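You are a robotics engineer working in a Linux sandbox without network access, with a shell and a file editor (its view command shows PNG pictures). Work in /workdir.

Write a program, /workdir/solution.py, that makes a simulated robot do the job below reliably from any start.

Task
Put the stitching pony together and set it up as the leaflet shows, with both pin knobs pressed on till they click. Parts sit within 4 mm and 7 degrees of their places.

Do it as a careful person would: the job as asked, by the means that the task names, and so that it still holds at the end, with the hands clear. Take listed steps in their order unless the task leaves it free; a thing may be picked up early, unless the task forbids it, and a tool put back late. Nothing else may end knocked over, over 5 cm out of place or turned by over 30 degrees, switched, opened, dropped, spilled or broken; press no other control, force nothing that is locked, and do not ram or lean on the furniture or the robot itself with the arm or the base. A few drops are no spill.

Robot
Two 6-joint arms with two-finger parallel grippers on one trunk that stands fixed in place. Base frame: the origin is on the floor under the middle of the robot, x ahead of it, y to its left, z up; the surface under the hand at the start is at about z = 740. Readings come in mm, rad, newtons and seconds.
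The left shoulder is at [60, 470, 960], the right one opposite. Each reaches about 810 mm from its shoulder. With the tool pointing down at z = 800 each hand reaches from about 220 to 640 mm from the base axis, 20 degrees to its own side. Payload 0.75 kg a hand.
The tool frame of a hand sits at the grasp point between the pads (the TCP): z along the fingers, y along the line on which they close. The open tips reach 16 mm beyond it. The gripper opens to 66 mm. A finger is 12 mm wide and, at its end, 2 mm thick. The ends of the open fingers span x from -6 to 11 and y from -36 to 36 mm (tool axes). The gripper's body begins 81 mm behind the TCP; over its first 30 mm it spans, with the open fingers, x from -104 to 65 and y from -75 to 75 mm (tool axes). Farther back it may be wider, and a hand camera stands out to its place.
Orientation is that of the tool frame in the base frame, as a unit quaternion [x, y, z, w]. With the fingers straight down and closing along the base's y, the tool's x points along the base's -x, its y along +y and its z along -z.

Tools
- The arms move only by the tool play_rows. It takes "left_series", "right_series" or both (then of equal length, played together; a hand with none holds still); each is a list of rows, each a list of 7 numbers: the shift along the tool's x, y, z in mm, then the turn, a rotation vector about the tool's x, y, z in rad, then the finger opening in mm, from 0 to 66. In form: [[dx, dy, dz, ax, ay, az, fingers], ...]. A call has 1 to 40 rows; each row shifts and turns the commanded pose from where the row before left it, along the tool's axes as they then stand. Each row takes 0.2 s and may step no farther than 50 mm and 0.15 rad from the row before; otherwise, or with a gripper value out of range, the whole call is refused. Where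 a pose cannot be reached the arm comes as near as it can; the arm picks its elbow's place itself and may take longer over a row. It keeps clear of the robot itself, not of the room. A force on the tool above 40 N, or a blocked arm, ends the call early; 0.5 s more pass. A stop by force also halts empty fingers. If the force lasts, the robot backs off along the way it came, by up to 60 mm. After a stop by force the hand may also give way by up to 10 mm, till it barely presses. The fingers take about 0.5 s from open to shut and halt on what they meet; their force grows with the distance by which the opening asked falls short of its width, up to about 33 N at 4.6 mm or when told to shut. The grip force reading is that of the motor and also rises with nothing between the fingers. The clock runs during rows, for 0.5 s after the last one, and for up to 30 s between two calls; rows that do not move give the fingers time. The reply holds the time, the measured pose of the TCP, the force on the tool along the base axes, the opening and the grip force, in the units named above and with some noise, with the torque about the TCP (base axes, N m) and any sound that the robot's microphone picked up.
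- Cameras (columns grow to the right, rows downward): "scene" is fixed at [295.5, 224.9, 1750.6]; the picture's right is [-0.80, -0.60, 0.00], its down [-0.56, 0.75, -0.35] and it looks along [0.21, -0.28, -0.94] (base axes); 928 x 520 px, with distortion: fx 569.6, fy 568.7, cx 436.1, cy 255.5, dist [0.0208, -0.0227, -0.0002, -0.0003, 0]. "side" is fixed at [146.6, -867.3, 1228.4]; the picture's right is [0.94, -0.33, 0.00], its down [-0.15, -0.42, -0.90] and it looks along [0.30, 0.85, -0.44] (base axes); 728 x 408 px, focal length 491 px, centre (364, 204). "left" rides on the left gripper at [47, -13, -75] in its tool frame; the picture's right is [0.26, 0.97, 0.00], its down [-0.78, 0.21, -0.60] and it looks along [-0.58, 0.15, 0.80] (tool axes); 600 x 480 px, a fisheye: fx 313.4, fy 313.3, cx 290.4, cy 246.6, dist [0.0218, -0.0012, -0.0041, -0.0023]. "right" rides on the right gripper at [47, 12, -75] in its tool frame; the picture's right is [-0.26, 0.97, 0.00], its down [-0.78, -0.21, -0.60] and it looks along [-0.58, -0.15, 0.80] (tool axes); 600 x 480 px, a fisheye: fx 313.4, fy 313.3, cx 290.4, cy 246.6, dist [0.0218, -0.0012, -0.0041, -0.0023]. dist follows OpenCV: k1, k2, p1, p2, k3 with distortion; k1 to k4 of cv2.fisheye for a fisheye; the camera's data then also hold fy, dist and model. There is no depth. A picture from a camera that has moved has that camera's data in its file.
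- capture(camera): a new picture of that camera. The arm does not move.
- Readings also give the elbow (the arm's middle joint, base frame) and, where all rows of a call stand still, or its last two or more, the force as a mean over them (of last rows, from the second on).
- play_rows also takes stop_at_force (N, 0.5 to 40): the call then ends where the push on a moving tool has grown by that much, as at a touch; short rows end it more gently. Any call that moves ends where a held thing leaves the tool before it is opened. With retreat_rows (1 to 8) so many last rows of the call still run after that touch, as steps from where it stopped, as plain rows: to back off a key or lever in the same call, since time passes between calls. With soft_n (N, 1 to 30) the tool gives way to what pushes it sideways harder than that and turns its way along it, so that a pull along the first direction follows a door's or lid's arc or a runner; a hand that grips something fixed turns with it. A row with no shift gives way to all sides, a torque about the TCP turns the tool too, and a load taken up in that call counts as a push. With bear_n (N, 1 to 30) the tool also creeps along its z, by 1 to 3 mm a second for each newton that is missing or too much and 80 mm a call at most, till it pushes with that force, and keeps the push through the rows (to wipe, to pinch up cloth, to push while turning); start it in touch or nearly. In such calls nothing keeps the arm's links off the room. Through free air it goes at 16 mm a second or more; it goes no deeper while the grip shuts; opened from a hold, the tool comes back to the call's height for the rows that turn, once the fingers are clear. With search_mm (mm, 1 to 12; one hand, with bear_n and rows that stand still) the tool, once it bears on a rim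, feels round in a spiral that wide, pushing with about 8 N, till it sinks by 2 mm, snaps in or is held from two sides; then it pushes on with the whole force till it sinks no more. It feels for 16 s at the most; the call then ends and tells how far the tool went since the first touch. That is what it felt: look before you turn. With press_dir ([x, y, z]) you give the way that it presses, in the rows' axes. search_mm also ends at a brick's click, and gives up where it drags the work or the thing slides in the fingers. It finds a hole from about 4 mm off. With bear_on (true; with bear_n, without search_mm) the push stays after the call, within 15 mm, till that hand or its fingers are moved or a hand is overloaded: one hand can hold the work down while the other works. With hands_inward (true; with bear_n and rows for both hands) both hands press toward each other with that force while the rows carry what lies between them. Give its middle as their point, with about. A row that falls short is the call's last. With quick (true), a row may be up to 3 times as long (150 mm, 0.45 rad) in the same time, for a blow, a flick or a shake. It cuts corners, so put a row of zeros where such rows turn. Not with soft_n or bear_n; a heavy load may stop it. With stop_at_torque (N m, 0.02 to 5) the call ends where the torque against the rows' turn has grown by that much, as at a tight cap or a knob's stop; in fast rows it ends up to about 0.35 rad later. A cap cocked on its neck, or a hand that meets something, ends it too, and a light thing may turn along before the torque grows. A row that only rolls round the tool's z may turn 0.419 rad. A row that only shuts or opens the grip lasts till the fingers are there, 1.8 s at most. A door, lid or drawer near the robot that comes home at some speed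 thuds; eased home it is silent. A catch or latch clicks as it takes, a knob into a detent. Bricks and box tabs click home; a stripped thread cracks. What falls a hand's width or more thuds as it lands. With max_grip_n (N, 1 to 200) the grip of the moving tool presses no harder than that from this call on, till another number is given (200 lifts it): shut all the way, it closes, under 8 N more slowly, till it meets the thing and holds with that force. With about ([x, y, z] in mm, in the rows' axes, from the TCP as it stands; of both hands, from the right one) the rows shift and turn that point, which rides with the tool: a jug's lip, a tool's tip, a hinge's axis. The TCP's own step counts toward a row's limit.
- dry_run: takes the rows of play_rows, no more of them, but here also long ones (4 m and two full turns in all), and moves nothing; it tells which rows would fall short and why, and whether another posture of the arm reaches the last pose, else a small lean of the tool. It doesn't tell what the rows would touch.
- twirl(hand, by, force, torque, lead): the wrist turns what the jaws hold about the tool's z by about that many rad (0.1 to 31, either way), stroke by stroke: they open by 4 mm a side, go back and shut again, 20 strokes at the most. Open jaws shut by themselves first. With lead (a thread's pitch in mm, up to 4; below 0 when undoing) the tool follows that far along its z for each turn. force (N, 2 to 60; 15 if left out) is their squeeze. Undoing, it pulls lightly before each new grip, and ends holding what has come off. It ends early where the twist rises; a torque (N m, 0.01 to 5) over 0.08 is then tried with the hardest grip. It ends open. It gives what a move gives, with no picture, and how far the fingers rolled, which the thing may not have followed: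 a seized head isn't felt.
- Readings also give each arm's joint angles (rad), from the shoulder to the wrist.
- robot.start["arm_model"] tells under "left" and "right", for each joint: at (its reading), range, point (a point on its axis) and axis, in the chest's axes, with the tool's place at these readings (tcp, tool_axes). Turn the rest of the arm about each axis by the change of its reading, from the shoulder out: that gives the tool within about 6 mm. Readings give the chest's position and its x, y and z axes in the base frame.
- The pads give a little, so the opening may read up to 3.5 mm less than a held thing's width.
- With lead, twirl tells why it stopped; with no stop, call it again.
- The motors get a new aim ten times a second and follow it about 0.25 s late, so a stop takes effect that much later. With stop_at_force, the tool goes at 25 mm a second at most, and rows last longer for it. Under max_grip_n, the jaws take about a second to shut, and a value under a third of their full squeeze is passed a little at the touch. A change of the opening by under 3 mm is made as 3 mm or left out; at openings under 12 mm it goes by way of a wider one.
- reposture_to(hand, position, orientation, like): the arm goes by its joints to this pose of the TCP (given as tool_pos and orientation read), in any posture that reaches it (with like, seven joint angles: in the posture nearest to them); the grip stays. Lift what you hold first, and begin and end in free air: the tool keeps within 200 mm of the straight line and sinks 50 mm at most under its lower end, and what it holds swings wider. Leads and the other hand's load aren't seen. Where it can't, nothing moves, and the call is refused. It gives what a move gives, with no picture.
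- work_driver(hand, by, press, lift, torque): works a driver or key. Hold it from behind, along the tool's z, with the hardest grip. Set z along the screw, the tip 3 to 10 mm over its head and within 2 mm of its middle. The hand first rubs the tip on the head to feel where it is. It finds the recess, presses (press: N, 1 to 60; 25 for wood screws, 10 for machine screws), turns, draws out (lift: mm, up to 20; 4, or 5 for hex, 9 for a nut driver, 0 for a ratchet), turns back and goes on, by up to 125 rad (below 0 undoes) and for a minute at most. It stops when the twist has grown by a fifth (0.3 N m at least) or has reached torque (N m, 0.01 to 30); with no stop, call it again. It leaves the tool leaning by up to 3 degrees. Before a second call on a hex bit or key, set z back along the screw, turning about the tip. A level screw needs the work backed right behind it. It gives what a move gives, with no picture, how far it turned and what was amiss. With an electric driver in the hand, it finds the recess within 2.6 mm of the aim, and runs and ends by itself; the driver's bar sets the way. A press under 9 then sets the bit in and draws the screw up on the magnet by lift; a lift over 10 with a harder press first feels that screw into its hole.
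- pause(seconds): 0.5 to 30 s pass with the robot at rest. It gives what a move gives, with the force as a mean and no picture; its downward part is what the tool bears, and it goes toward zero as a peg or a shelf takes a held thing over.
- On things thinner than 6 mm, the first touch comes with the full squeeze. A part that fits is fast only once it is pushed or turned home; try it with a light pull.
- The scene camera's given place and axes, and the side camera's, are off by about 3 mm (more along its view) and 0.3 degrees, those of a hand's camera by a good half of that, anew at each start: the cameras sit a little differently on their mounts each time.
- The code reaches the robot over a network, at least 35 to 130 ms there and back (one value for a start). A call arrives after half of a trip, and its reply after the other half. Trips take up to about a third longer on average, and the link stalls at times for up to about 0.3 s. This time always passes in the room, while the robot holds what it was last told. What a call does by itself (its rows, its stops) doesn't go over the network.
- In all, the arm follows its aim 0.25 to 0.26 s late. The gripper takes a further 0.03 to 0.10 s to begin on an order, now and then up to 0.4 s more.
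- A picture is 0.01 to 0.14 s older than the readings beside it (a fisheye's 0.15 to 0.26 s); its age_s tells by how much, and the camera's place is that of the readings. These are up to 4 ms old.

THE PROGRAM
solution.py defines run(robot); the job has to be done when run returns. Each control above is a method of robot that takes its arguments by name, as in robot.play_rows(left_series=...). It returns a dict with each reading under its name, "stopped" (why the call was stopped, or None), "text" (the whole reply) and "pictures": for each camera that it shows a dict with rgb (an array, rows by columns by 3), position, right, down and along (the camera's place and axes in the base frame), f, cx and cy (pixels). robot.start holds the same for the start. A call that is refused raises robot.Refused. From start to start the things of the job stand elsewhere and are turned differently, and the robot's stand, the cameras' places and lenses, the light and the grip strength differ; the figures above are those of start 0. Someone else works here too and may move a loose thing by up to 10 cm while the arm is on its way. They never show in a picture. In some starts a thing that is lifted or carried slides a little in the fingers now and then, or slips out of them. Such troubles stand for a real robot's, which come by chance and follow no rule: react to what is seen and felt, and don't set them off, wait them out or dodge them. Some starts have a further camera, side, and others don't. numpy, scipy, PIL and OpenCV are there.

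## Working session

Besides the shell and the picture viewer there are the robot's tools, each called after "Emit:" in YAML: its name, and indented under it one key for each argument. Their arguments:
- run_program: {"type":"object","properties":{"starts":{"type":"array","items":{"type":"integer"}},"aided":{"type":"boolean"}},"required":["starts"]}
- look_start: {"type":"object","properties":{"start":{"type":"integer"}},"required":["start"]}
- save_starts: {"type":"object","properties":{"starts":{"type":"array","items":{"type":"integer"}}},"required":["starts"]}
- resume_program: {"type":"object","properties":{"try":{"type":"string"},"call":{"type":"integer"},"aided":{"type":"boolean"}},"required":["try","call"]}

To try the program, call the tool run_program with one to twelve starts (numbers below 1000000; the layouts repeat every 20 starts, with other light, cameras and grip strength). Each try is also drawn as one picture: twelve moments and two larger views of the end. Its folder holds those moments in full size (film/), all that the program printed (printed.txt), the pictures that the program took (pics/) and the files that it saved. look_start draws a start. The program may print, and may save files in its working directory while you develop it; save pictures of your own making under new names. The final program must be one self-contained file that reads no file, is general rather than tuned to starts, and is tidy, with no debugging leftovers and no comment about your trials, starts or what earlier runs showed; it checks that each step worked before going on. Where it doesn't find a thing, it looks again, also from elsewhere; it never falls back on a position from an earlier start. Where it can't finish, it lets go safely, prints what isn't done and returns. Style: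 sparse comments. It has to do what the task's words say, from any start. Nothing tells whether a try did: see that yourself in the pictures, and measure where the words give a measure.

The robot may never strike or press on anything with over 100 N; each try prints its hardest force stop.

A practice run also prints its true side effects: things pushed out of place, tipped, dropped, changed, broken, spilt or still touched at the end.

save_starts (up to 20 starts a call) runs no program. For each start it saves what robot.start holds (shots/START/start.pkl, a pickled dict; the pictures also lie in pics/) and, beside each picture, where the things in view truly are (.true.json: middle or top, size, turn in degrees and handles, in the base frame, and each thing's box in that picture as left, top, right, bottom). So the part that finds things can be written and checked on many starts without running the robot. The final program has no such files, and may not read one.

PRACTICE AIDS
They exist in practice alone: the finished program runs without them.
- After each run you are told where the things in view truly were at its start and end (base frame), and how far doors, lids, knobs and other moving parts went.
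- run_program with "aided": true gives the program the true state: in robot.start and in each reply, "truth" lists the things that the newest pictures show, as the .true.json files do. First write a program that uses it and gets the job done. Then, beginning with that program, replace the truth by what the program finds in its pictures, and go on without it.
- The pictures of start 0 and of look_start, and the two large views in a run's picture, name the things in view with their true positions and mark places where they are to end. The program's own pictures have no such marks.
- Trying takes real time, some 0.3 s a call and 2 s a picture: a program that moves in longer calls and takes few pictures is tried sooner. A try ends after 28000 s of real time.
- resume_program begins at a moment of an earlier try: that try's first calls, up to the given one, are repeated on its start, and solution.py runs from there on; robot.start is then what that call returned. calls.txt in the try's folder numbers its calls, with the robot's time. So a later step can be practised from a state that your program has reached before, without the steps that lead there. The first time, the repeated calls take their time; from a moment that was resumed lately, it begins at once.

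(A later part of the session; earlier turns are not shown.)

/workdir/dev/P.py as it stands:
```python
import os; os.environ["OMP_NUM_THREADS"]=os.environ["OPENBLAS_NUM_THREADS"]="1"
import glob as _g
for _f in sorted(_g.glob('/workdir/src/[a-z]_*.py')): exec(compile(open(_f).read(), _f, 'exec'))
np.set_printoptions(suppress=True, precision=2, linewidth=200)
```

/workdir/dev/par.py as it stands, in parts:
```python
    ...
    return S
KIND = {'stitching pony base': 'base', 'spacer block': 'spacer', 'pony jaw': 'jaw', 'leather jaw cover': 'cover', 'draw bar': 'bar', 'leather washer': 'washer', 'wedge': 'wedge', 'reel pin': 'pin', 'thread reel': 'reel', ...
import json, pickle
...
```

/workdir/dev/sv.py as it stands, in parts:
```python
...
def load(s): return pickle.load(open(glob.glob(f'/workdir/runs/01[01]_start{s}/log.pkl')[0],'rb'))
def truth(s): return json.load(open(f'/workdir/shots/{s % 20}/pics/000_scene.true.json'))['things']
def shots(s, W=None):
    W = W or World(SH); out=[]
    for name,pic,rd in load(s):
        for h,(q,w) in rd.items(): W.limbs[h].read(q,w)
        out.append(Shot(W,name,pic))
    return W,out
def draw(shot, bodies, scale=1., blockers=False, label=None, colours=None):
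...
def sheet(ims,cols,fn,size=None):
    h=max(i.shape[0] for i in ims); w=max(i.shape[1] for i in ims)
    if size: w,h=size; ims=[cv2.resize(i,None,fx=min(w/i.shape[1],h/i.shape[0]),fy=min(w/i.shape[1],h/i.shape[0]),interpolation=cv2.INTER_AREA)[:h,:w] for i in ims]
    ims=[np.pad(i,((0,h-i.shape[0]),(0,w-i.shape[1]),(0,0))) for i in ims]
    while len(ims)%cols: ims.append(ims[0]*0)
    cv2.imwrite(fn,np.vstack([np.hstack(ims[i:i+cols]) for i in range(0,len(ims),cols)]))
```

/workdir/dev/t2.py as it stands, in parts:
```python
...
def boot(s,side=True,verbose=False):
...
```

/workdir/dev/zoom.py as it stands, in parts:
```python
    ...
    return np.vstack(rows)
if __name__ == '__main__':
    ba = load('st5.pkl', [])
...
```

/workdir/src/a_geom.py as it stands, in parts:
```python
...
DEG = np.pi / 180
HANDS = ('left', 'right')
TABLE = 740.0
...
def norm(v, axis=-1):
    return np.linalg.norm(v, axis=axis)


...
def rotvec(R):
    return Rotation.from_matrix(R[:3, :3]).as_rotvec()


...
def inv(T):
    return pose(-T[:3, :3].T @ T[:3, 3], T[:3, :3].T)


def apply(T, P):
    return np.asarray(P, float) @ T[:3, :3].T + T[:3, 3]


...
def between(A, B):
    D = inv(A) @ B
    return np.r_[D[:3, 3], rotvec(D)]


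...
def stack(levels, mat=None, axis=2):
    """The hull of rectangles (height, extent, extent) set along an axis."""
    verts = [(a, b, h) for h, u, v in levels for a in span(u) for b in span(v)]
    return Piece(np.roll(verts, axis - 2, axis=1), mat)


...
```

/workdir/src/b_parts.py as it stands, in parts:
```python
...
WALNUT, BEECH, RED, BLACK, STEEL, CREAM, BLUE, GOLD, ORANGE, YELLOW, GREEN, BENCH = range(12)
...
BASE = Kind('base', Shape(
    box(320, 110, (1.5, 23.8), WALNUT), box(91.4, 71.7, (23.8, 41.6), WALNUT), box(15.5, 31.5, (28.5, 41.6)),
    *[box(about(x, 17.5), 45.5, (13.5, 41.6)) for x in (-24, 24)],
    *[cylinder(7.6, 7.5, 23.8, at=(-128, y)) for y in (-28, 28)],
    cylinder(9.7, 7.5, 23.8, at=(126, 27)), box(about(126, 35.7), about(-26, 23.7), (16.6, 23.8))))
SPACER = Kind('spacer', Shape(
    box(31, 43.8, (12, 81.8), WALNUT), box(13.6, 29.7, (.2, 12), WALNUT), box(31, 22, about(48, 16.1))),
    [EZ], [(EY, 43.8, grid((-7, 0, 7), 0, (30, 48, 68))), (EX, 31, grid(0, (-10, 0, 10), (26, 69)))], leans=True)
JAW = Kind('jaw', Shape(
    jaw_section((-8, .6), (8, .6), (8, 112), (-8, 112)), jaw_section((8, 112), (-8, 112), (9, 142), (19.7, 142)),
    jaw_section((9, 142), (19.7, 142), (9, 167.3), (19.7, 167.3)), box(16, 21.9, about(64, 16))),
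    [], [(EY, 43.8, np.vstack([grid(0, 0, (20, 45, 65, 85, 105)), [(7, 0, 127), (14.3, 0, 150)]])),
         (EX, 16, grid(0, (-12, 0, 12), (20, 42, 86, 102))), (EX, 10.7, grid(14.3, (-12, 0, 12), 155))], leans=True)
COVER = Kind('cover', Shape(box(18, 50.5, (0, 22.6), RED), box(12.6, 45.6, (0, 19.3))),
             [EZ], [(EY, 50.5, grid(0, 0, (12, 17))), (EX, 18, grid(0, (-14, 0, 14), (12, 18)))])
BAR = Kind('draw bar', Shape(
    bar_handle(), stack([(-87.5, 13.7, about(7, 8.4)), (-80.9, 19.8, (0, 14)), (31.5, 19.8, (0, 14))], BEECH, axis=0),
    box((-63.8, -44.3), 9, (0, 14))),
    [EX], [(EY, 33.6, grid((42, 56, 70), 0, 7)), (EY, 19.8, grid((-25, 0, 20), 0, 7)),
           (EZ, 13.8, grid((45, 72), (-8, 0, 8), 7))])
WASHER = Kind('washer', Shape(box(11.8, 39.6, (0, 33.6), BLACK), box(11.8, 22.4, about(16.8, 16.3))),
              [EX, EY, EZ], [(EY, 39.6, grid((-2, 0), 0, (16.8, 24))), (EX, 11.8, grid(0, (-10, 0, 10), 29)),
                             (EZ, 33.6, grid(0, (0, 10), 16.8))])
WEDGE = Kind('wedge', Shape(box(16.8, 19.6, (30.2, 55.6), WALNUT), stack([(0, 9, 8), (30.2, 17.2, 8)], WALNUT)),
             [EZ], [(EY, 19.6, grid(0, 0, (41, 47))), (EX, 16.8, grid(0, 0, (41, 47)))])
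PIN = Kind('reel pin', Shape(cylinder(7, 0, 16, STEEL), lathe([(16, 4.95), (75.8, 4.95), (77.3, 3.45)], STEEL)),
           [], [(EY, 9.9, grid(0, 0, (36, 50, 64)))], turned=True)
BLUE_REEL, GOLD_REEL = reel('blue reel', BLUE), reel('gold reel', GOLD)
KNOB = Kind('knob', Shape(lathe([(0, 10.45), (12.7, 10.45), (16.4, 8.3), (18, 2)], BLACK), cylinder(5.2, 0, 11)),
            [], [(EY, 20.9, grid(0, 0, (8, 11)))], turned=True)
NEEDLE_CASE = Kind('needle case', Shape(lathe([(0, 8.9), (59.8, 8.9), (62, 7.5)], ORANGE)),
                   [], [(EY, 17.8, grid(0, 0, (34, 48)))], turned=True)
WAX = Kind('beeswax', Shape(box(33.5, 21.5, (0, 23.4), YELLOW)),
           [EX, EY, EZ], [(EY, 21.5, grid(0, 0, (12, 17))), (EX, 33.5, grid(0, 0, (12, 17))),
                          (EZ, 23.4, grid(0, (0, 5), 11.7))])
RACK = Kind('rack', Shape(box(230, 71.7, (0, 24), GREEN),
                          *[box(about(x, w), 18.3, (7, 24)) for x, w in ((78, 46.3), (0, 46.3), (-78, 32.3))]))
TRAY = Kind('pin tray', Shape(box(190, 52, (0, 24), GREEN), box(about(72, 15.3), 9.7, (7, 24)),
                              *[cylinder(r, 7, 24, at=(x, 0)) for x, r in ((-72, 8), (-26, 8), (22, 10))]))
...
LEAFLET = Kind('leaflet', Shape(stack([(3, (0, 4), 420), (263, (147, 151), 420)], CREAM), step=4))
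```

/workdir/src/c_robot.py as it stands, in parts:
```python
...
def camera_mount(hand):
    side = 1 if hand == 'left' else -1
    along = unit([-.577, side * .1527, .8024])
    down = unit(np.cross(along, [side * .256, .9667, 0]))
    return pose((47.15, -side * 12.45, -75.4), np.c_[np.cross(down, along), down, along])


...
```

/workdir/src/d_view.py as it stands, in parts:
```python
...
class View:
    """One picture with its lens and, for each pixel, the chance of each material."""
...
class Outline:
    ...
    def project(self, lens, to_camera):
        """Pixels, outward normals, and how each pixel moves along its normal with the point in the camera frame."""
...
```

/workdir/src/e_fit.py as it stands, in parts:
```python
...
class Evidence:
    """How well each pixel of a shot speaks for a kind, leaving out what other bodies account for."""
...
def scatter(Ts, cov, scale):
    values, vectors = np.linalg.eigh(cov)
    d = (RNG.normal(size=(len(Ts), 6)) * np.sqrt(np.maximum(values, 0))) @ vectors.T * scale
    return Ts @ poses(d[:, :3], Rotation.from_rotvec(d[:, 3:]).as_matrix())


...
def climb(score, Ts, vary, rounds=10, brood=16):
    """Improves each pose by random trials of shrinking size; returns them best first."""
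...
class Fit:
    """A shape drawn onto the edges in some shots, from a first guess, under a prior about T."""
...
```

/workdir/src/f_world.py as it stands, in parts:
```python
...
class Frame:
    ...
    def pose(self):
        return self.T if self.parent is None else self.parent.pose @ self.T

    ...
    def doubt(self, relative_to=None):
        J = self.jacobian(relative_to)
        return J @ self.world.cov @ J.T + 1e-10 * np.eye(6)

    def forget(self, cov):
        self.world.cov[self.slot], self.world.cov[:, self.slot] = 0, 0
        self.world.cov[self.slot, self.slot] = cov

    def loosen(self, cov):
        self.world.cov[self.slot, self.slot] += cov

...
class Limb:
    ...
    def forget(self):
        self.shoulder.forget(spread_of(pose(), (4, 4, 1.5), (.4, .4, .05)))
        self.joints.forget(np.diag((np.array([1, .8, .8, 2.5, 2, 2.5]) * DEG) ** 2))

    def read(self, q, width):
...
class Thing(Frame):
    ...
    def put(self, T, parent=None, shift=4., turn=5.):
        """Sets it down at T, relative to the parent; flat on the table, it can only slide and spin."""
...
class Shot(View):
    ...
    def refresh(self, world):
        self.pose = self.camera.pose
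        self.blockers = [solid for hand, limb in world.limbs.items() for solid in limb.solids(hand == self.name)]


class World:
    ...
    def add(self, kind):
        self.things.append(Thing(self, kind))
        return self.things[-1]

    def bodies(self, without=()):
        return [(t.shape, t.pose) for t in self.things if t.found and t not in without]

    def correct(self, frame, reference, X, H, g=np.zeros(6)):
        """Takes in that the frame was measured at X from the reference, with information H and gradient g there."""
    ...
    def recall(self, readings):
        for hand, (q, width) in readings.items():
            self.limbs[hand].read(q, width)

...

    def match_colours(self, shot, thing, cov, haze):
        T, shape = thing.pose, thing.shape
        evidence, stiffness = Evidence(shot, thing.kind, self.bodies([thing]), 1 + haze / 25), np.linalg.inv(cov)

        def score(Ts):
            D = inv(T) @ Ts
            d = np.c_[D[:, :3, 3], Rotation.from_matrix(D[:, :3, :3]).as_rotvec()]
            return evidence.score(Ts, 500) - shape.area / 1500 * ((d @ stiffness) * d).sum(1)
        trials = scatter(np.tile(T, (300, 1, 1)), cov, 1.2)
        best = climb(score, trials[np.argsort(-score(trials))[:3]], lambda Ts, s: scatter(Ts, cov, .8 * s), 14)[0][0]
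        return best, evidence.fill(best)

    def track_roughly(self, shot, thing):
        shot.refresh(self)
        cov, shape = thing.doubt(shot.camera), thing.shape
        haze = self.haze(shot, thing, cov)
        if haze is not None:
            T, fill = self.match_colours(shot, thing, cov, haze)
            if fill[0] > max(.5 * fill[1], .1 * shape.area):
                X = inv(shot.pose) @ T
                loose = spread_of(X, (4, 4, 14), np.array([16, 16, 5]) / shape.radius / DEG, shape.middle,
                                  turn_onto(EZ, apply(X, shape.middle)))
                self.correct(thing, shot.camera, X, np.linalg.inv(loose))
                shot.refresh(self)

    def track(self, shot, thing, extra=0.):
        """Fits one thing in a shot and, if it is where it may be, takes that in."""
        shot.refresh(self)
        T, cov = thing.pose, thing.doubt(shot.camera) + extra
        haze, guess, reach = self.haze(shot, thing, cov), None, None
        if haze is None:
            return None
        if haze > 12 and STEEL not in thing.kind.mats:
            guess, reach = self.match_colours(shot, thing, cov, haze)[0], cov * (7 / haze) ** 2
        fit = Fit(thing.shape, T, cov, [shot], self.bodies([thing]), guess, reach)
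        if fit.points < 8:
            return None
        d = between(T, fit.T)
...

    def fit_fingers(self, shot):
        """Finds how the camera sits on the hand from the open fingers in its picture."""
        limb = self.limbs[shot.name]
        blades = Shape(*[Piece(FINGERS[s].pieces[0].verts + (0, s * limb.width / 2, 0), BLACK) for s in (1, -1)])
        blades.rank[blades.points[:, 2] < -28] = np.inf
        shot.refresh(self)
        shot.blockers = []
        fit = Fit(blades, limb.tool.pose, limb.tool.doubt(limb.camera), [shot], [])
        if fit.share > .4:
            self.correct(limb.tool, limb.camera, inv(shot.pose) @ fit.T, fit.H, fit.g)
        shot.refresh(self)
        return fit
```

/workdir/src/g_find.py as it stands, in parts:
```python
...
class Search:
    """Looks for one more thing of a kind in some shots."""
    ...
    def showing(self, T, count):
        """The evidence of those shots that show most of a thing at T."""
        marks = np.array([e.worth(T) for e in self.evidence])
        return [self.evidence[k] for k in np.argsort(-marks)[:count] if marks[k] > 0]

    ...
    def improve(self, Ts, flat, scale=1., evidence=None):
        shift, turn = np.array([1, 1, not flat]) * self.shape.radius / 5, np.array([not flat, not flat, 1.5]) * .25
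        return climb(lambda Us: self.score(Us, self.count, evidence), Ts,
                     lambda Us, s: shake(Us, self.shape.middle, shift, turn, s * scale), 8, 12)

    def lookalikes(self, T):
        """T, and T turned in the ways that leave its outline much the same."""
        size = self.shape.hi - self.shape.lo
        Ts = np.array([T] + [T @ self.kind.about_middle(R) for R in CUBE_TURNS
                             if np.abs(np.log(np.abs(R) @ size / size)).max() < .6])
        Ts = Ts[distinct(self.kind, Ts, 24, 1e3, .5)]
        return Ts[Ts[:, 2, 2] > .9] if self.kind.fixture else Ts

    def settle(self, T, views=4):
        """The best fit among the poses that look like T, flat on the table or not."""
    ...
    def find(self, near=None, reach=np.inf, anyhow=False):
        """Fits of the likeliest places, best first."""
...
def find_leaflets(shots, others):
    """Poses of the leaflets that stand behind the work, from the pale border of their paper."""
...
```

```bash
cd /workdir/dev; echo 'export OMP_NUM_THREADS=1 OPENBLAS_NUM_THREADS=1' >> ~/.bashrc; sed -i '1i import os; os.environ["OMP_NUM_THREADS"]=os.environ["OPENBLAS_NUM_THREADS"]="1"' P.py
cat > t3.py <<'EOF'
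from t2 import *
ims=[]
for s,k in ((9,8),(9,10),(18,1),(4,9)):
    W,S,out,z0=boot(s); shot=S[k]; T=W.things[0].pose
    uv=shot.lens.project(apply(inv(shot.pose)@T,np.array([0,0,20.]))); im=draw(shot,W.bodies(),2.5)
    u,v=np.clip(uv*2.5,(400,280),np.array(im.shape[1::-1])-(400,280)).astype(int); ims.append(im[v-280:v+280,u-400:u+400])
    print([(l.joints.zeros/DEG).round(1) for l in W.limbs.values()], W.limbs['right'].shoulder.T[:3,3], rotvec(W.limbs['right'].shoulder.T)/DEG, between(camera_mount('right'),W.limbs['right'].camera.T)*[1,1,1,57,57,57])
sheet(ims,2,'../v/a.png')
EOF
python3 t3.py
```

```text
[array([ 0. ,  0.5,  0. ,  0. , -1.8, -0.5]), array([-0.2,  0.7, -0.5,  0.5, -1. , -3.3])] [  58.42 -465.15  959.94] [ 0.44 -0.1  -0.  ] [ 1.11 -0.98 -2.27 -0.03  0.12  0.09]
[array([-0.1,  0.5,  0. ,  0. , -1.8, -0.6]), array([ 0.1,  0.6,  0. ,  0.5, -1.4, -3. ])] [  60.04 -467.26  960.48] [ 0.43 -0.25  0.  ] [ 1.07 -1.08 -2.27 -0.11  0.14  0.11]
[array([ 0.2,  0.2,  0.2, -1. ,  0.9, -0.9]), array([ 0.2,  1.2, -0.9, -0.8,  2.6,  1.6])] [  63.09 -464.7   959.95] [ 0.28 -0.23  0.  ] [ 1.67  2.26 -1.76  0.1   0.07  0.03]
[array([ 0.9,  0.2, -0.2, -1.8,  0.8,  0.1]), array([ 0.6,  0.7, -0.3,  0.4, -1.6,  0.6])] [  60.22 -463.45  959.54] [ 0.56 -0.12  0.  ] [-0.71  0.92 -1.77  0.05 -0.04  0.05]
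```

View /workdir/v/a.png

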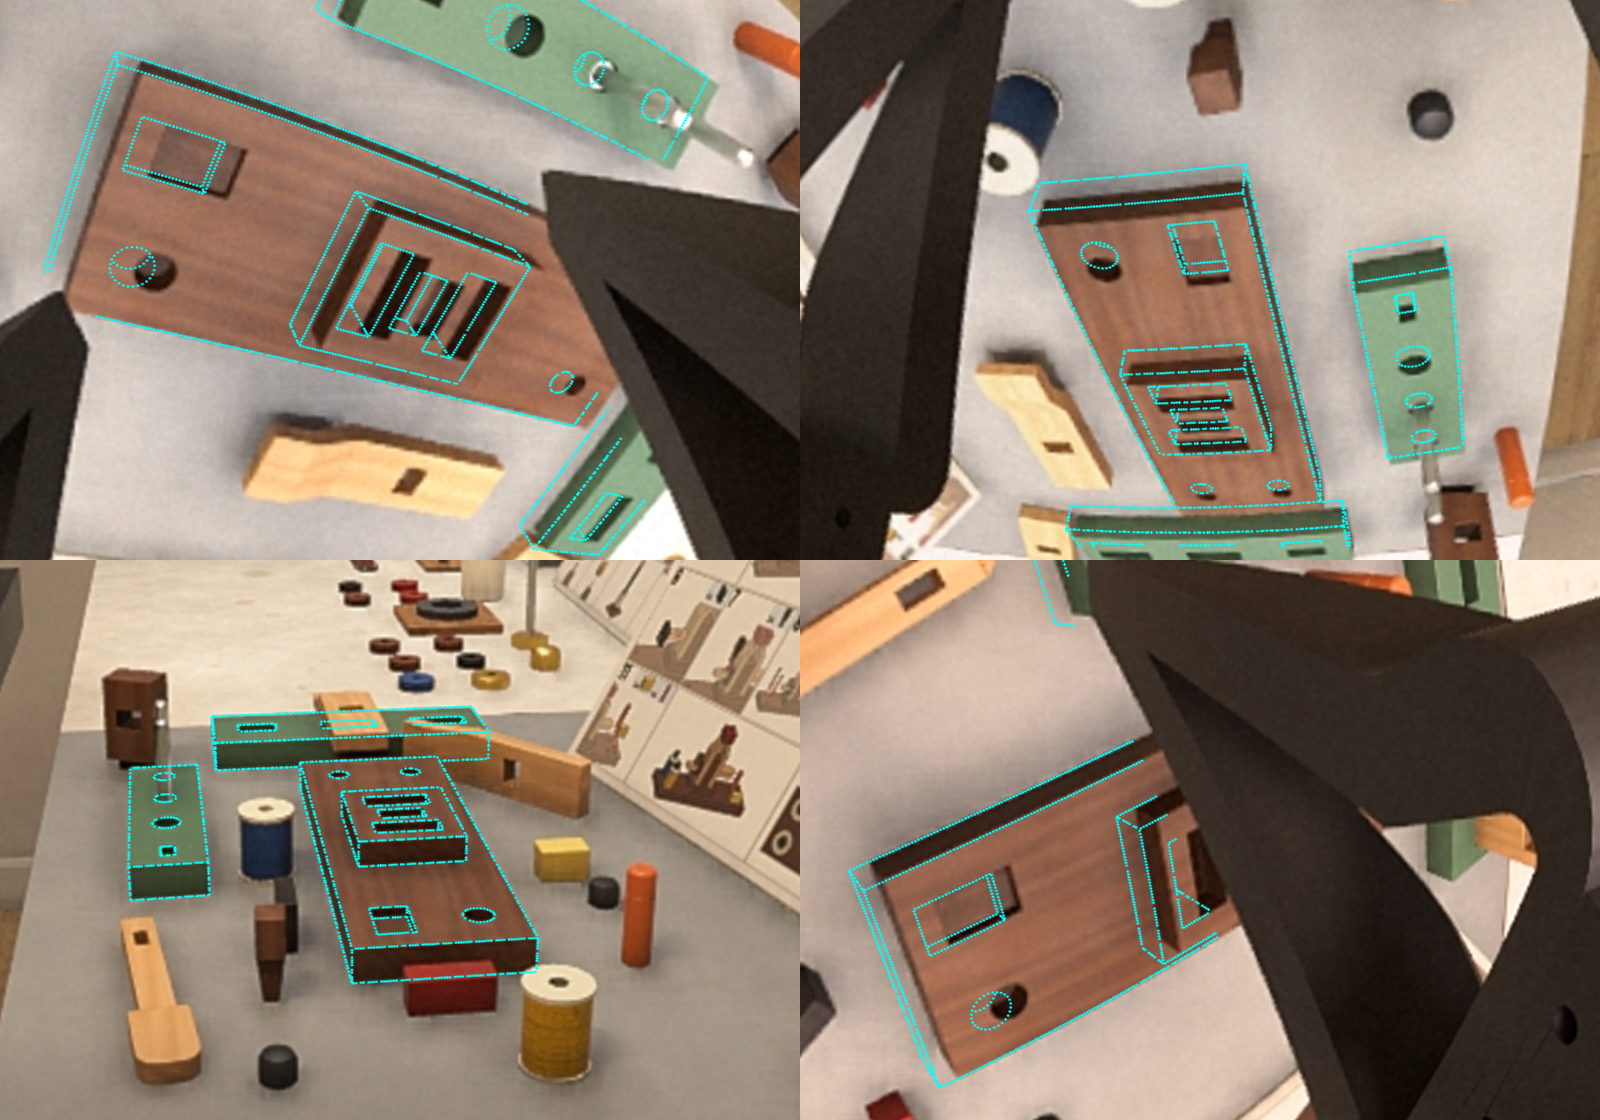

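```bash
cd /workdir; python3 - <<'EOF'
p='src/f_world.py'; s=open(p).read()
a=s.index('    def match_colours'); b=s.index('    def fit_fingers')
s=s[:a]+'''    def match_colours(self, shot, thing, cov, haze):
        T, shape = thing.pose, thing.shape
        evidence, stiffness = Evidence(shot, thing.kind, self.bodies([thing]), 1 + haze / 25), np.linalg.inv(cov)

        def score(Ts):
            D = inv(T) @ Ts
            d = np.c_[D[:, :3, 3], Rotation.from_matrix(D[:, :3, :3]).as_rotvec()]
            return evidence.score(Ts, 500) - shape.area / 1500 * ((d @ stiffness) * d).sum(1)
        trials = scatter(np.tile(T, (300, 1, 1)), cov, 1.2)
        return climb(score, trials[np.argsort(-score(trials))[:3]], lambda Ts, s: scatter(Ts, cov, .8 * s), 12)[0][0]

    def measure(self, shot, thing, extra=0.):
        """Fits one thing in a shot, about where it may be; None if too little of it can be seen."""
        shot.refresh(self)
        T, cov = thing.pose, thing.doubt(shot.camera) + extra
        haze, guess, reach = self.haze(shot, thing, cov), None, 2 * cov
        if haze is None:
            return None
        if haze > 9 and STEEL not in thing.kind.mats:
            guess, reach = self.match_colours(shot, thing, cov, haze), cov * (9 / haze) ** 2
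        fit = Fit(thing.shape, T, cov, [shot], self.bodies([thing]), guess, reach)
        if fit.points < 8:
            return None
        d = between(T, fit.T)
        fit.surprise = np.sqrt(d @ np.linalg.solve(cov, d))
        fit.good = fit.share > .55 and fit.hits > 6 and fit.surprise < 5.5
        return fit

    def track(self, shot, thing, extra=0.):
        fit = self.measure(shot, thing, extra)
        if fit and fit.good:
            thing.loosen(extra)
            self.correct(thing, shot.camera, inv(shot.pose) @ fit.T, fit.H, fit.g)
            shot.refresh(self)
        return fit

'''+s[b:]
open(p,'w').write(s)
EOF
cd dev; cat > t2.py <<'EOF'
from sv import *
import sys
def boot(s,side=True,verbose=False):
    W,S=shots(s); S=S[:14]
    if not side: del S[1]
    fixed=[v for v in S if v.name not in HANDS]
    def each(S):
        for shot in S:
            W.recall(shot.readings); shot.refresh(W); yield shot
    for kind in (BASE,RACK,TRAY):
        th=W.add(kind); F=Search(kind,fixed,W.bodies()).find()
        if F: th.put(F[0].T, None, 8, 2.5)
    fx=W.things[:3]
    for shot in each(S):
        if shot.name in HANDS: W.fit_fingers(shot)
    for shot in each(S):
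        f=W.measure(shot,fx[0]); shot.rank=f.hits*f.share**4 if f else 0
    order=sorted(S,key=lambda v:-v.rank)
    for shot in each(order): W.track(shot,fx[0])
    z0=[(l.joints.zeros/DEG).round(1) for l in W.limbs.values()]
    list(each(S))
    for th in fx:
        f=Search(th.kind,S,W.bodies([th])).settle(th.pose,6); th.put(f.T,None,3,1.)
    for l in W.limbs.values(): l.forget()
    for shot in each(order):
        shot.out=[]
        for th in fx:
            f=W.track(shot,th); shot.out.append(np.nan if f is None else f.share)
    list(each(S))
    return W,S,np.array([v.out for v in S]),z0
if __name__=='__main__':
  for s in map(int,sys.argv[1:]):
    t=time.time(); W,S,out,z0=boot(s); T=W.things[0].pose
    print(s,round(time.time()-t,1),(T[:2,3]-truth(s)[0]['centre'][:2]).round(1),round(np.arctan2(T[1,0],T[0,0])/DEG-truth(s)[0]['yaw'],1),np.abs([(l.joints.zeros/DEG-z).round(1) for z,l in zip(z0,W.limbs.values())]).max().round(1),
      '   ',' | '.join(''.join('-' if np.isnan(x) else str(int(x*10)) for x in col) for col in out.T))
  sheet([draw(shot,W.bodies(),blockers=True) for shot in S[2:14]],4,'../v/a.png',(480,384))
EOF
python3 t2.py 0 1 2 3 4 5 6 7 8 9 > /tmp/o1 & python3 t2.py 10 11 12 13 14 15 16 17 18 19 > /tmp/o2; wait; cat /tmp/o1 /tmp/o2
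```

```text
0 5.0 [3.8 0.3] 0.1 0.2     88888877898889 | 453443433-5455 | 78887-88878-98
1 4.8 [-0.4  1.2] -0.0 0.1     89898889898888 | 89998799889978 | 88978-88878-87
2 5.3 [ 4.  -2.8] -0.1 0.2     89999999898889 | 899988998-9889 | 77796888777-87
3 4.1 [-1.9  1.4] 0.2 0.1     88898989898999 | 99998799999999 | 86968-87874-56
4 5.1 [1.1 3.2] 0.0 0.2     88888888999989 | 77877867798788 | 69787988788-89
5 5.0 [-2.7  3. ] 0.1 0.1     89898889898889 | 98987888988888 | 89978-86678-88
6 5.2 [-4.8  0.3] 0.2 0.1     98998899999989 | 22203642002-22 | 126-35-02--361
7 4.7 [ 4.5 -0.4] 0.2 0.2     99898888898889 | 98778778899999 | 88978-86878-86
8 4.8 [ 1.9 -0.9] 0.1 0.1     98898889888989 | 99997788899799 | 88979-94878-87
9 4.9 [ 3.9 -0. ] -0.2 0.3     89888889999989 | 899988989-9999 | 77787-88798-89
10 4.3 [2.2 0.9] -0.4 0.1     99999899898999 | 99998988999999 | 87898988888-88
11 5.5 [-1.6 -1.2] -0.6 0.1     89888779858989 | 78998787989989 | 77957-88868-85
12 5.0 [-0.6  1.8] 0.3 0.1     88898789898989 | 89888698889-89 | 88757978768-88
13 5.0 [0.5 1.1] 0.2 0.3     98898889998989 | 89--99-8-8--78 | 88-78-97978-88
14 5.4 [0.9 3.9] 0.5 0.1     98898888999989 | 87997888969988 | 79587988888-89
15 4.9 [-1.5  0.7] -0.1 0.3     79888888998999 | 877957669-7965 | 89778-88798-89
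16 4.8 [0.9 0.7] -0.0 0.1     98999888898889 | 999989889-8988 | 77687988898-89
17 4.3 [0.2 2.8] -0.2 0.1     89999888899889 | 969988898-8997 | 77676777887-68
18 4.3 [-4.1  0.2] 0.0 0.2     98898888898889 | 76776567686667 | 78978-87878-88
19 4.1 [3.6 0.3] -0.5 0.2     89898889898989 | 88986777999-78 | 88968-87878-88
```

```bash
cd /workdir/dev; cat > t4.py <<'EOF'
from t2 import *
NAMES={'pony jaw':JAW,'spacer block':SPACER,'leather jaw cover':COVER,'draw bar':BAR,'leather washer':WASHER,'wedge':WEDGE,'reel pin':PIN,'pin knob':KNOB,'needle case':NEEDLE_CASE,'beeswax block':WAX}
def err(s,W,kind,T):
    off=W.things[0].pose[:2,3]-truth(s)[0]['centre'][:2]
    c=[np.array(t['centre'])+np.r_[off,0] for t in truth(s) if NAMES.get(t['name'])is kind or 'reel' in kind.name and kind is not PIN and t['name']=='thread reel']
    return min([norm(apply(T,kind.shape.middle)-p) for p in c] or [-1])
def show(s,W,kind,F): return ' '.join(f'[{err(s,W,kind,f.T):.0f} s{f.share:.2f} f{f.fill:.2f} r{f.rim:.2f} n{f.points}]' for f in F)
if __name__=='__main__':
  for s in map(int,sys.argv[1:]):
    W,S,out,z0=boot(s); print('start',s)
    for f in find_leaflets(S[:2],W.bodies()):
        if f.mark>30: W.add(LEAFLET).put(f.T)
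    for kind in (JAW,JAW,BAR,SPACER,COVER,COVER,BLUE_REEL,GOLD_REEL,NEEDLE_CASE,WAX,WEDGE,WASHER,KNOB,KNOB):
        t=time.time(); F=Search(kind,S,W.bodies()).find()
        print(f'  {kind.name:12s} {time.time()-t:.1f}s',show(s,W,kind,F))
        if F: W.add(kind).put(F[0].T)
  sheet([draw(shot,W.bodies()) for shot in S[2:14]],4,'../v/a.png',(480,384))
EOF
python3 t4.py 0 > /tmp/o1 & python3 t4.py 14 > /tmp/o2; wait; cat /tmp/o1 /tmp/o2
```

```text
start 0
  jaw          2.1s [1 s0.90 f0.93 r-0.78 n536] [1 s0.86 f0.99 r-0.86 n789] [307 s0.30 f0.90 r0.01 n437]
  jaw          2.2s [1 s0.86 f0.99 r-0.86 n774] [432 s0.33 f0.58 r-0.60 n468] [271 s0.30 f0.82 r-0.01 n332]
  draw bar     0.5s [0 s0.84 f0.91 r-0.94 n584] [48 s0.33 f0.38 r-0.73 n429] [159 s0.07 f0.89 r0.28 n325]
  spacer       1.4s [241 s0.42 f0.77 r0.05 n147] [289 s0.39 f0.89 r0.09 n226]
  cover        0.9s [0 s0.94 f0.90 r-0.56 n175] [1 s0.89 f0.86 r-0.65 n190] [21 s0.45 f0.58 r-0.54 n147]
  cover        0.7s [1 s0.90 f0.85 r-0.66 n194] [21 s0.29 f0.29 r-0.46 n144]
  blue reel    0.5s [1 s0.64 f0.50 r-0.72 n204]
  gold reel    0.7s [1 s0.60 f0.62 r-0.65 n153]
  needle case  0.6s [1 s0.93 f0.75 r-1.00 n129] [296 s0.24 f0.97 r0.19 n140] [300 s0.23 f0.92 r0.28 n110]
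  beeswax      0.9s [1 s0.86 f0.85 r-1.16 n197] [707 s0.48 f0.50 r-0.68 n65] [629 s0.43 f0.67 r-0.64 n82]
  wedge        0.8s [1 s0.86 f0.92 r-0.84 n264] [25 s0.42 f0.68 r-0.52 n159]
  washer       0.5s [1 s0.77 f0.89 r-0.35 n241]
  knob         0.7s [263 s0.91 f0.66 r-0.53 n58] [0 s0.84 f0.60 r-0.72 n82] [709 s0.57 f0.83 r-0.30 n55]
  knob         0.8s [0 s0.86 f0.61 r-0.70 n81] [709 s0.50 f0.83 r-0.22 n85] [342 s0.28 f0.63 r-0.17 n56]
start 14
  jaw          2.6s [2 s0.85 f0.97 r-1.01 n652] [1 s0.80 f0.92 r-0.49 n515] [68 s0.43 f0.85 r-0.11 n468]
  jaw          2.5s [1 s0.80 f0.92 r-0.49 n515] [437 s0.34 f0.66 r-0.72 n549] [336 s0.28 f0.84 r-0.01 n475]
  draw bar     0.6s [23 s0.29 f0.67 r-0.66 n548] [206 s0.26 f0.76 r0.05 n443] [65 s0.22 f0.47 r-0.19 n380]
  spacer       1.3s [543 s0.59 f0.53 r0.20 n104] [481 s0.45 f0.85 r0.00 n140]
  cover        1.0s [1 s0.90 f0.90 r-0.66 n204] [1 s0.89 f0.81 r-0.83 n191] [10 s0.53 f0.59 r-0.51 n173]
  cover        0.8s [1 s0.88 f0.77 r-0.85 n191] [19 s0.31 f0.40 r-0.60 n164]
  blue reel    0.5s [1 s0.67 f0.48 r-0.76 n352]
  gold reel    0.5s [1 s0.68 f0.58 r-0.64 n226]
  needle case  0.6s [2 s0.93 f0.79 r-1.04 n145] [424 s0.26 f0.94 r0.23 n149] [441 s0.23 f0.86 r0.12 n184]
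  beeswax      0.4s [1 s0.84 f0.82 r-1.09 n186]
  wedge        0.9s [2 s0.77 f0.80 r-0.73 n202] [586 s0.34 f0.86 r0.08 n207] [579 s0.32 f0.77 r-0.05 n206]
  washer       0.6s [1 s0.75 f0.87 r-0.63 n232]
  knob         0.7s [249 s0.87 f0.87 r-0.69 n105] [1 s0.84 f0.84 r-0.54 n65] [470 s0.50 f0.51 r-0.39 n59]
  knob         0.6s [1 s0.92 f0.82 r-0.52 n67] [469 s0.53 f0.60 r-0.26 n47]
```

```bash
cd /workdir/dev; cat > t5.py <<'EOF'
from t4 import *
for s in map(int,sys.argv[1:]):
    t=time.time(); W,S,out,z0=boot(s); line=[]; sh=[]
    for f in find_leaflets(S[:2],W.bodies()):
        if f.mark>30: W.add(LEAFLET).put(f.T)
    for kind in (JAW,JAW,BAR,SPACER,COVER,COVER,BLUE_REEL,GOLD_REEL,NEEDLE_CASE,WAX,WEDGE,WASHER,KNOB,KNOB):
        F=Search(kind,S,W.bodies()).find(); sh.append(str(int(F[0].share*10)) if F else '-')
        if not F or F[0].share<.58 or err(s,W,kind,F[0].T)>4 and kind is not KNOB: line.append(kind.name+' '+show(s,W,kind,F[:2]))
        if F: W.add(kind).put(F[0].T)
    print(s,round(time.time()-t),''.join(sh),'; '.join(line),flush=True)
    cv2.imwrite(f'../v/s{s}.png',draw(S[0],W.bodies(),1.5))
EOF
python3 t5.py 0 1 2 3 4 5 6 7 8 9 > /tmp/o1 & python3 t5.py 10 11 12 13 14 15 16 17 18 19 > /tmp/o2; wait; cat /tmp/o1 /tmp/o2
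```

```text
0 19 98849865988798 spacer [241 s0.42 f0.77 r0.05 n147] [289 s0.39 f0.89 r0.09 n226]
1 23 88378866997788 draw bar [8 s0.36 f0.84 r-0.60 n483] [50 s0.28 f0.42 r-0.48 n413]
2 20 98239756887688 draw bar [112 s0.27 f0.83 r-0.12 n380] [168 s0.17 f0.83 r-0.00 n264]; spacer [520 s0.37 f0.81 r0.24 n182] [377 s0.32 f0.82 r0.01 n183]
3 20 88289866987788 draw bar [139 s0.27 f0.92 r0.09 n339] [9 s0.27 f0.78 r-0.61 n567]
4 19 74249867887798 jaw [7 s0.48 f0.81 r-0.42 n341] [676 s0.33 f0.89 r0.02 n358]; draw bar [95 s0.27 f0.88 r0.16 n437] [112 s0.24 f0.91 r-0.01 n327]; spacer [430 s0.42 f0.89 r0.11 n184] [406 s0.35 f0.73 r-0.01 n178]
5 18 99749866977798 spacer [152 s0.48 f0.88 r0.15 n175] [276 s0.35 f0.84 r0.11 n158]
6 19 72249956284898 jaw [388 s0.28 f0.82 r-0.06 n485] [318 s0.18 f0.85 r0.04 n383]; draw bar [44 s0.29 f0.37 r-0.53 n182] [12 s0.28 f0.54 r-0.62 n514]; spacer [235 s0.45 f0.85 r-0.02 n99] [238 s0.33 f0.89 r0.05 n282]; needle case [432 s0.29 f0.79 r0.04 n193] [451 s0.27 f0.95 r0.14 n200]; wedge [438 s0.42 f0.89 r0.23 n44] [323 s0.29 f0.94 r0.40 n210]
7 20 88349876984898 draw bar [55 s0.39 f0.41 r-0.45 n351] [8 s0.36 f0.87 r-0.64 n428]; spacer [436 s0.41 f0.78 r0.05 n220] [476 s0.40 f0.73 r-0.01 n78]; wedge [1 s0.48 f0.56 r-0.82 n187] [373 s0.17 f0.75 r-0.07 n129]
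8 19 88279867987788 draw bar [21 s0.27 f0.73 r-0.64 n568] [24 s0.26 f0.59 r-0.46 n512]
9 18 93289866887797 jaw [515 s0.30 f0.91 r0.08 n520] [581 s0.06 f0.91 r0.42 n401]; draw bar [311 s0.29 f0.76 r-0.05 n402] [718 s0.28 f0.84 r-0.27 n421]
10 20 88289866878788 draw bar [235 s0.23 f0.48 r-0.24 n403] [207 s0.07 f0.86 r0.26 n247]
11 19 83388866982788 jaw [604 s0.35 f0.95 r0.04 n386] [524 s0.34 f0.51 r-0.58 n564]; draw bar [668 s0.37 f0.76 r-0.15 n363] [95 s0.34 f0.24 r-0.57 n90]; wedge [440 s0.30 f0.86 r0.12 n105]
12 19 77789866387788 needle case [150 s0.35 f0.83 r-0.13 n172] [187 s0.29 f0.89 r0.10 n135]
13 17 83889866984799 jaw [584 s0.37 f0.83 r-0.15 n490] [386 s0.31 f0.06 r-0.91 n544]; wedge [2 s0.43 f0.71 r-0.73 n185] [397 s0.24 f0.72 r0.18 n40]
14 18 85349866985798 draw bar [44 s0.34 f0.43 r-0.45 n507] [9 s0.32 f0.75 r-0.43 n574]; spacer [474 s0.40 f0.68 r0.10 n126] [479 s0.39 f0.85 r0.04 n233]
15 19 78889967988799 
16 18 88289956985798 draw bar [180 s0.28 f0.85 r0.01 n436] [28 s0.25 f0.71 r-0.40 n401]; blue reel [1 s0.55 f0.60 r-0.52 n156]; wedge [423 s0.51 f0.84 r0.08 n47] [3 s0.40 f0.62 r-0.62 n210]
17 17 83379866987898 jaw [514 s0.32 f0.91 r0.08 n535] [401 s0.27 f0.82 r0.03 n579]; draw bar [8 s0.34 f0.81 r-0.62 n566] [191 s0.09 f0.98 r0.43 n433]; spacer [470 s0.76 f0.62 r0.22 n60] [349 s0.48 f0.85 r0.04 n138]
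18 20 88349967988798 draw bar [9 s0.40 f0.74 r-0.38 n477] [63 s0.25 f0.07 r-0.80 n490]; spacer [545 s0.46 f0.71 r0.17 n132] [564 s0.43 f0.78 r0.14 n82]
19 18 84389956988888 jaw [10 s0.50 f0.85 r-0.45 n344] [435 s0.37 f0.29 r-0.56 n359]; draw bar [76 s0.33 f0.48 r-0.40 n218] [10 s0.32 f0.70 r-0.43 n613]; blue reel [1 s0.58 f0.46 r-0.80 n301]
```

```bash
cd /workdir/dev; cat > t6.py <<'EOF'
from sv import *
ims=[]
xs=np.arange(1000,50,-4.); ys=np.arange(800,-800,-4.)
P=np.stack([*np.meshgrid(xs,ys,indexing='ij'),np.full((len(xs),len(ys)),TABLE)],-1)
for s in range(20):
    pic=load(s)[0][1]; v=View('scene',pic); uv=np.float32(v.lens.project(apply(inv(v.nominal),P)))
    im=cv2.remap(v.rgb[:,:,::-1].copy(),uv,None,cv2.INTER_LINEAR)
    for x in (200,250): im[int((1000-x)/4),::3]=(255,255,0)
    for y in (-600,0,600): im[::3,int((800-y)/4)]=(255,255,0)
    cv2.putText(im,str(s),(5,20),0,.7,(0,255,255),2); ims.append(im)
sheet(ims,5,'../v/a.png')
EOF
python3 t6.py
```

```text
(no output)
```

View /workdir/v/a.png

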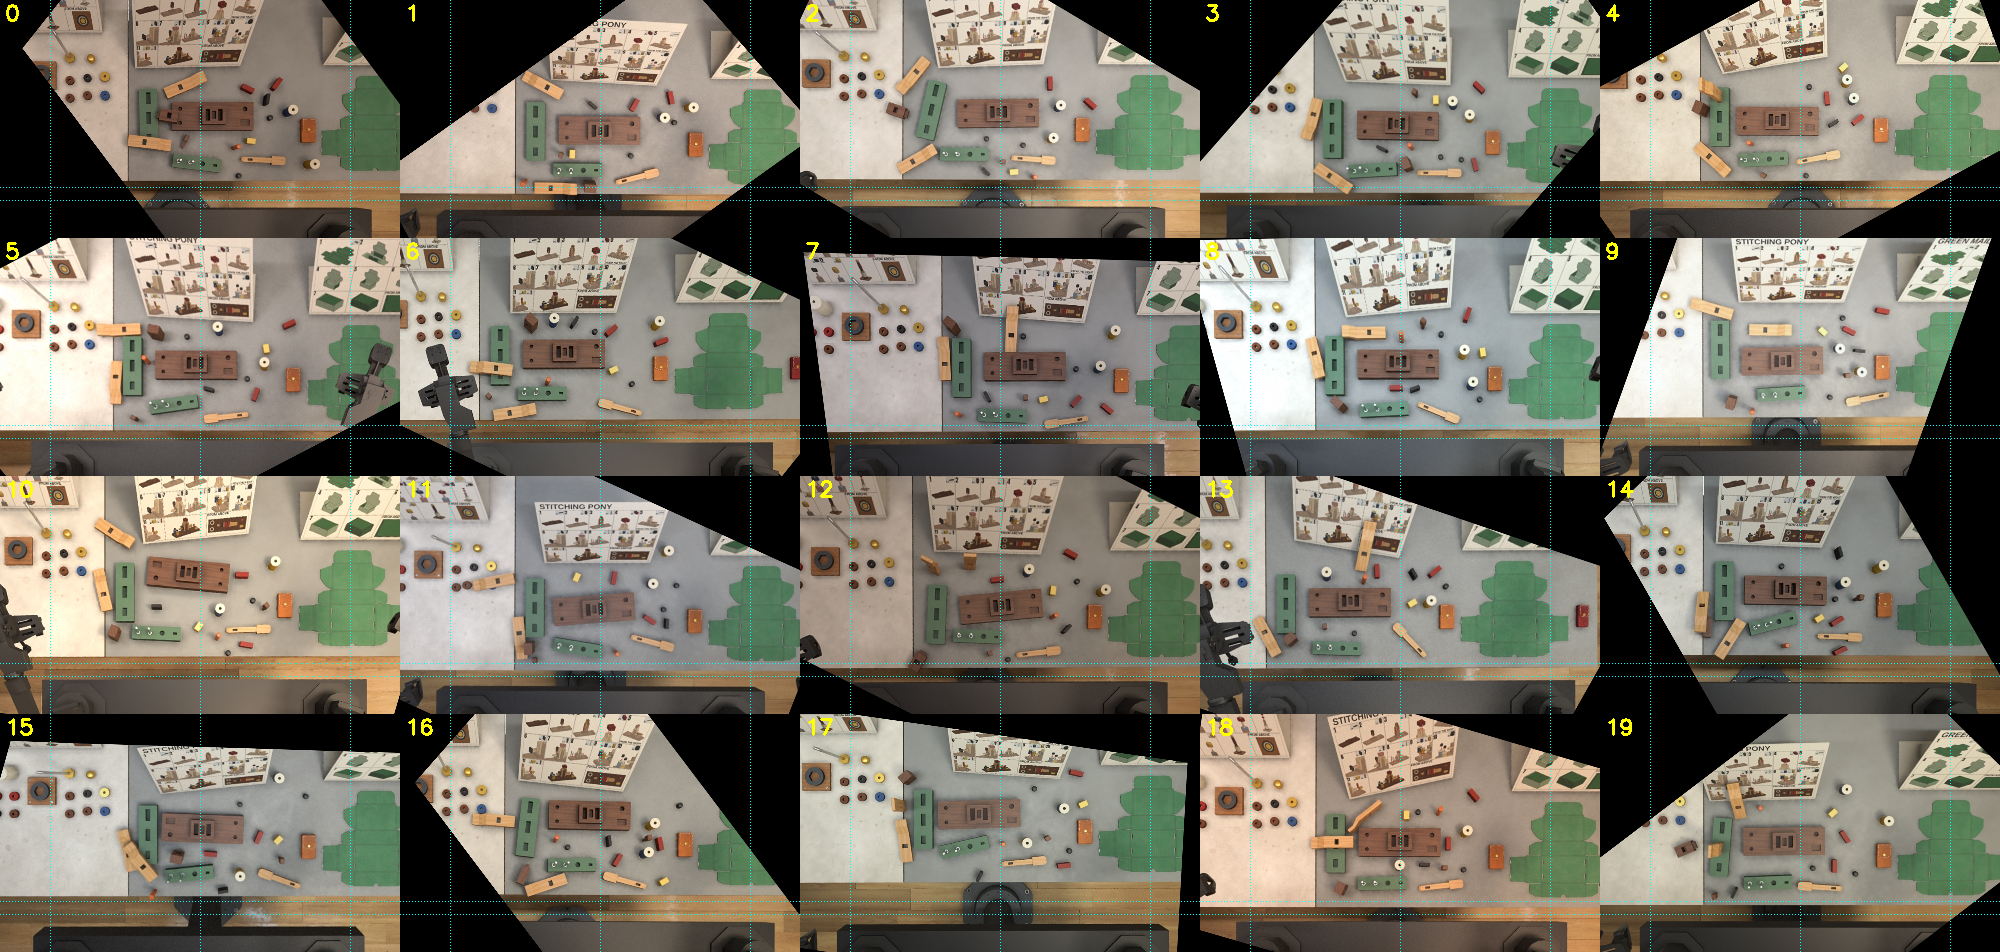

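```bash
cd /workdir/dev; cat > t7.py <<'EOF'
from t4 import *
print({(t['name'],tuple(t['size'])) for s in range(20) for t in truth(s)})
ims=[]
for s in (1,8,7):
    W,S,out,z0=boot(s); se=Search(BAR,S,W.bodies()); F=se.find(); f=min(F,key=lambda f:err(s,W,BAR,f.T))
    print([t for t in truth(s) if t['name']=='draw bar'], len(se.lookalikes(f.T)), se.score(se.lookalikes(f.T),se.count), se.improve(se.lookalikes(f.T),True,.4)[1])
    shot=se.showing(f.T,1)[0].shot
    uv=shot.lens.project(apply(inv(shot.pose)@f.T,np.array([0,0,7.]))); im=draw(shot,[(BAR.shape,f.T)],2.5)
    u,v=np.clip(uv*2.5,(300,200),np.array(im.shape[1::-1])-(300,200)).astype(int); ims.append(im[v-200:v+200,u-300:u+300])
sheet(ims,3,'../v/a.png')
EOF
python3 t7.py
```

```text
{('reel pin', (14.0, 14.0, 77.0)), ('pin knob', (21.0, 21.0, 18.0)), ('leather washer', (12.0, 40.0, 34.0)), ('beeswax block', (34.0, 22.0, 24.0)), ('leather jaw cover', (18.0, 51.0, 23.0)), ('needle case', (18.0, 18.0, 62.0)), ('stitching pony base', (320.0, 110.0, 42.0)), ('wedge', (17.0, 20.0, 56.0)), ('thread reel', (38.0, 38.0, 49.0)), ('spacer block', (31.0, 44.0, 82.0)), ('pony jaw', (28.0, 44.0, 168.0)), ('draw bar', (175.0, 34.0, 14.0))}
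[{'name': 'draw bar', 'centre': [301.0, -147.0, 747.0], 'size': [175.0, 34.0, 14.0], 'yaw': -75.0, 'tilt': 0, 'foot_top_z': [740.0, 754.0], 'box': [342, 125, 439, 169]}] 2 [44734.75 25550.35] [45715.09 33608.72]
[{'name': 'draw bar', 'centre': [297.0, -153.0, 747.0], 'size': [175.0, 34.0, 14.0], 'yaw': -112.0, 'tilt': 0, 'foot_top_z': [740.0, 754.0], 'box': [443, 301, 542, 353]}] 2 [41115.66 24138.88] [41567.29 30755.38]
[{'name': 'draw bar', 'centre': [267.0, -258.0, 747.0], 'size': [175.0, 34.0, 14.0], 'yaw': 99.0, 'tilt': 0, 'foot_top_z': [740.0, 754.0], 'box': [474, 300, 570, 329]}] 2 [23667.91 11594.33] [26704.47 13981.61]
```

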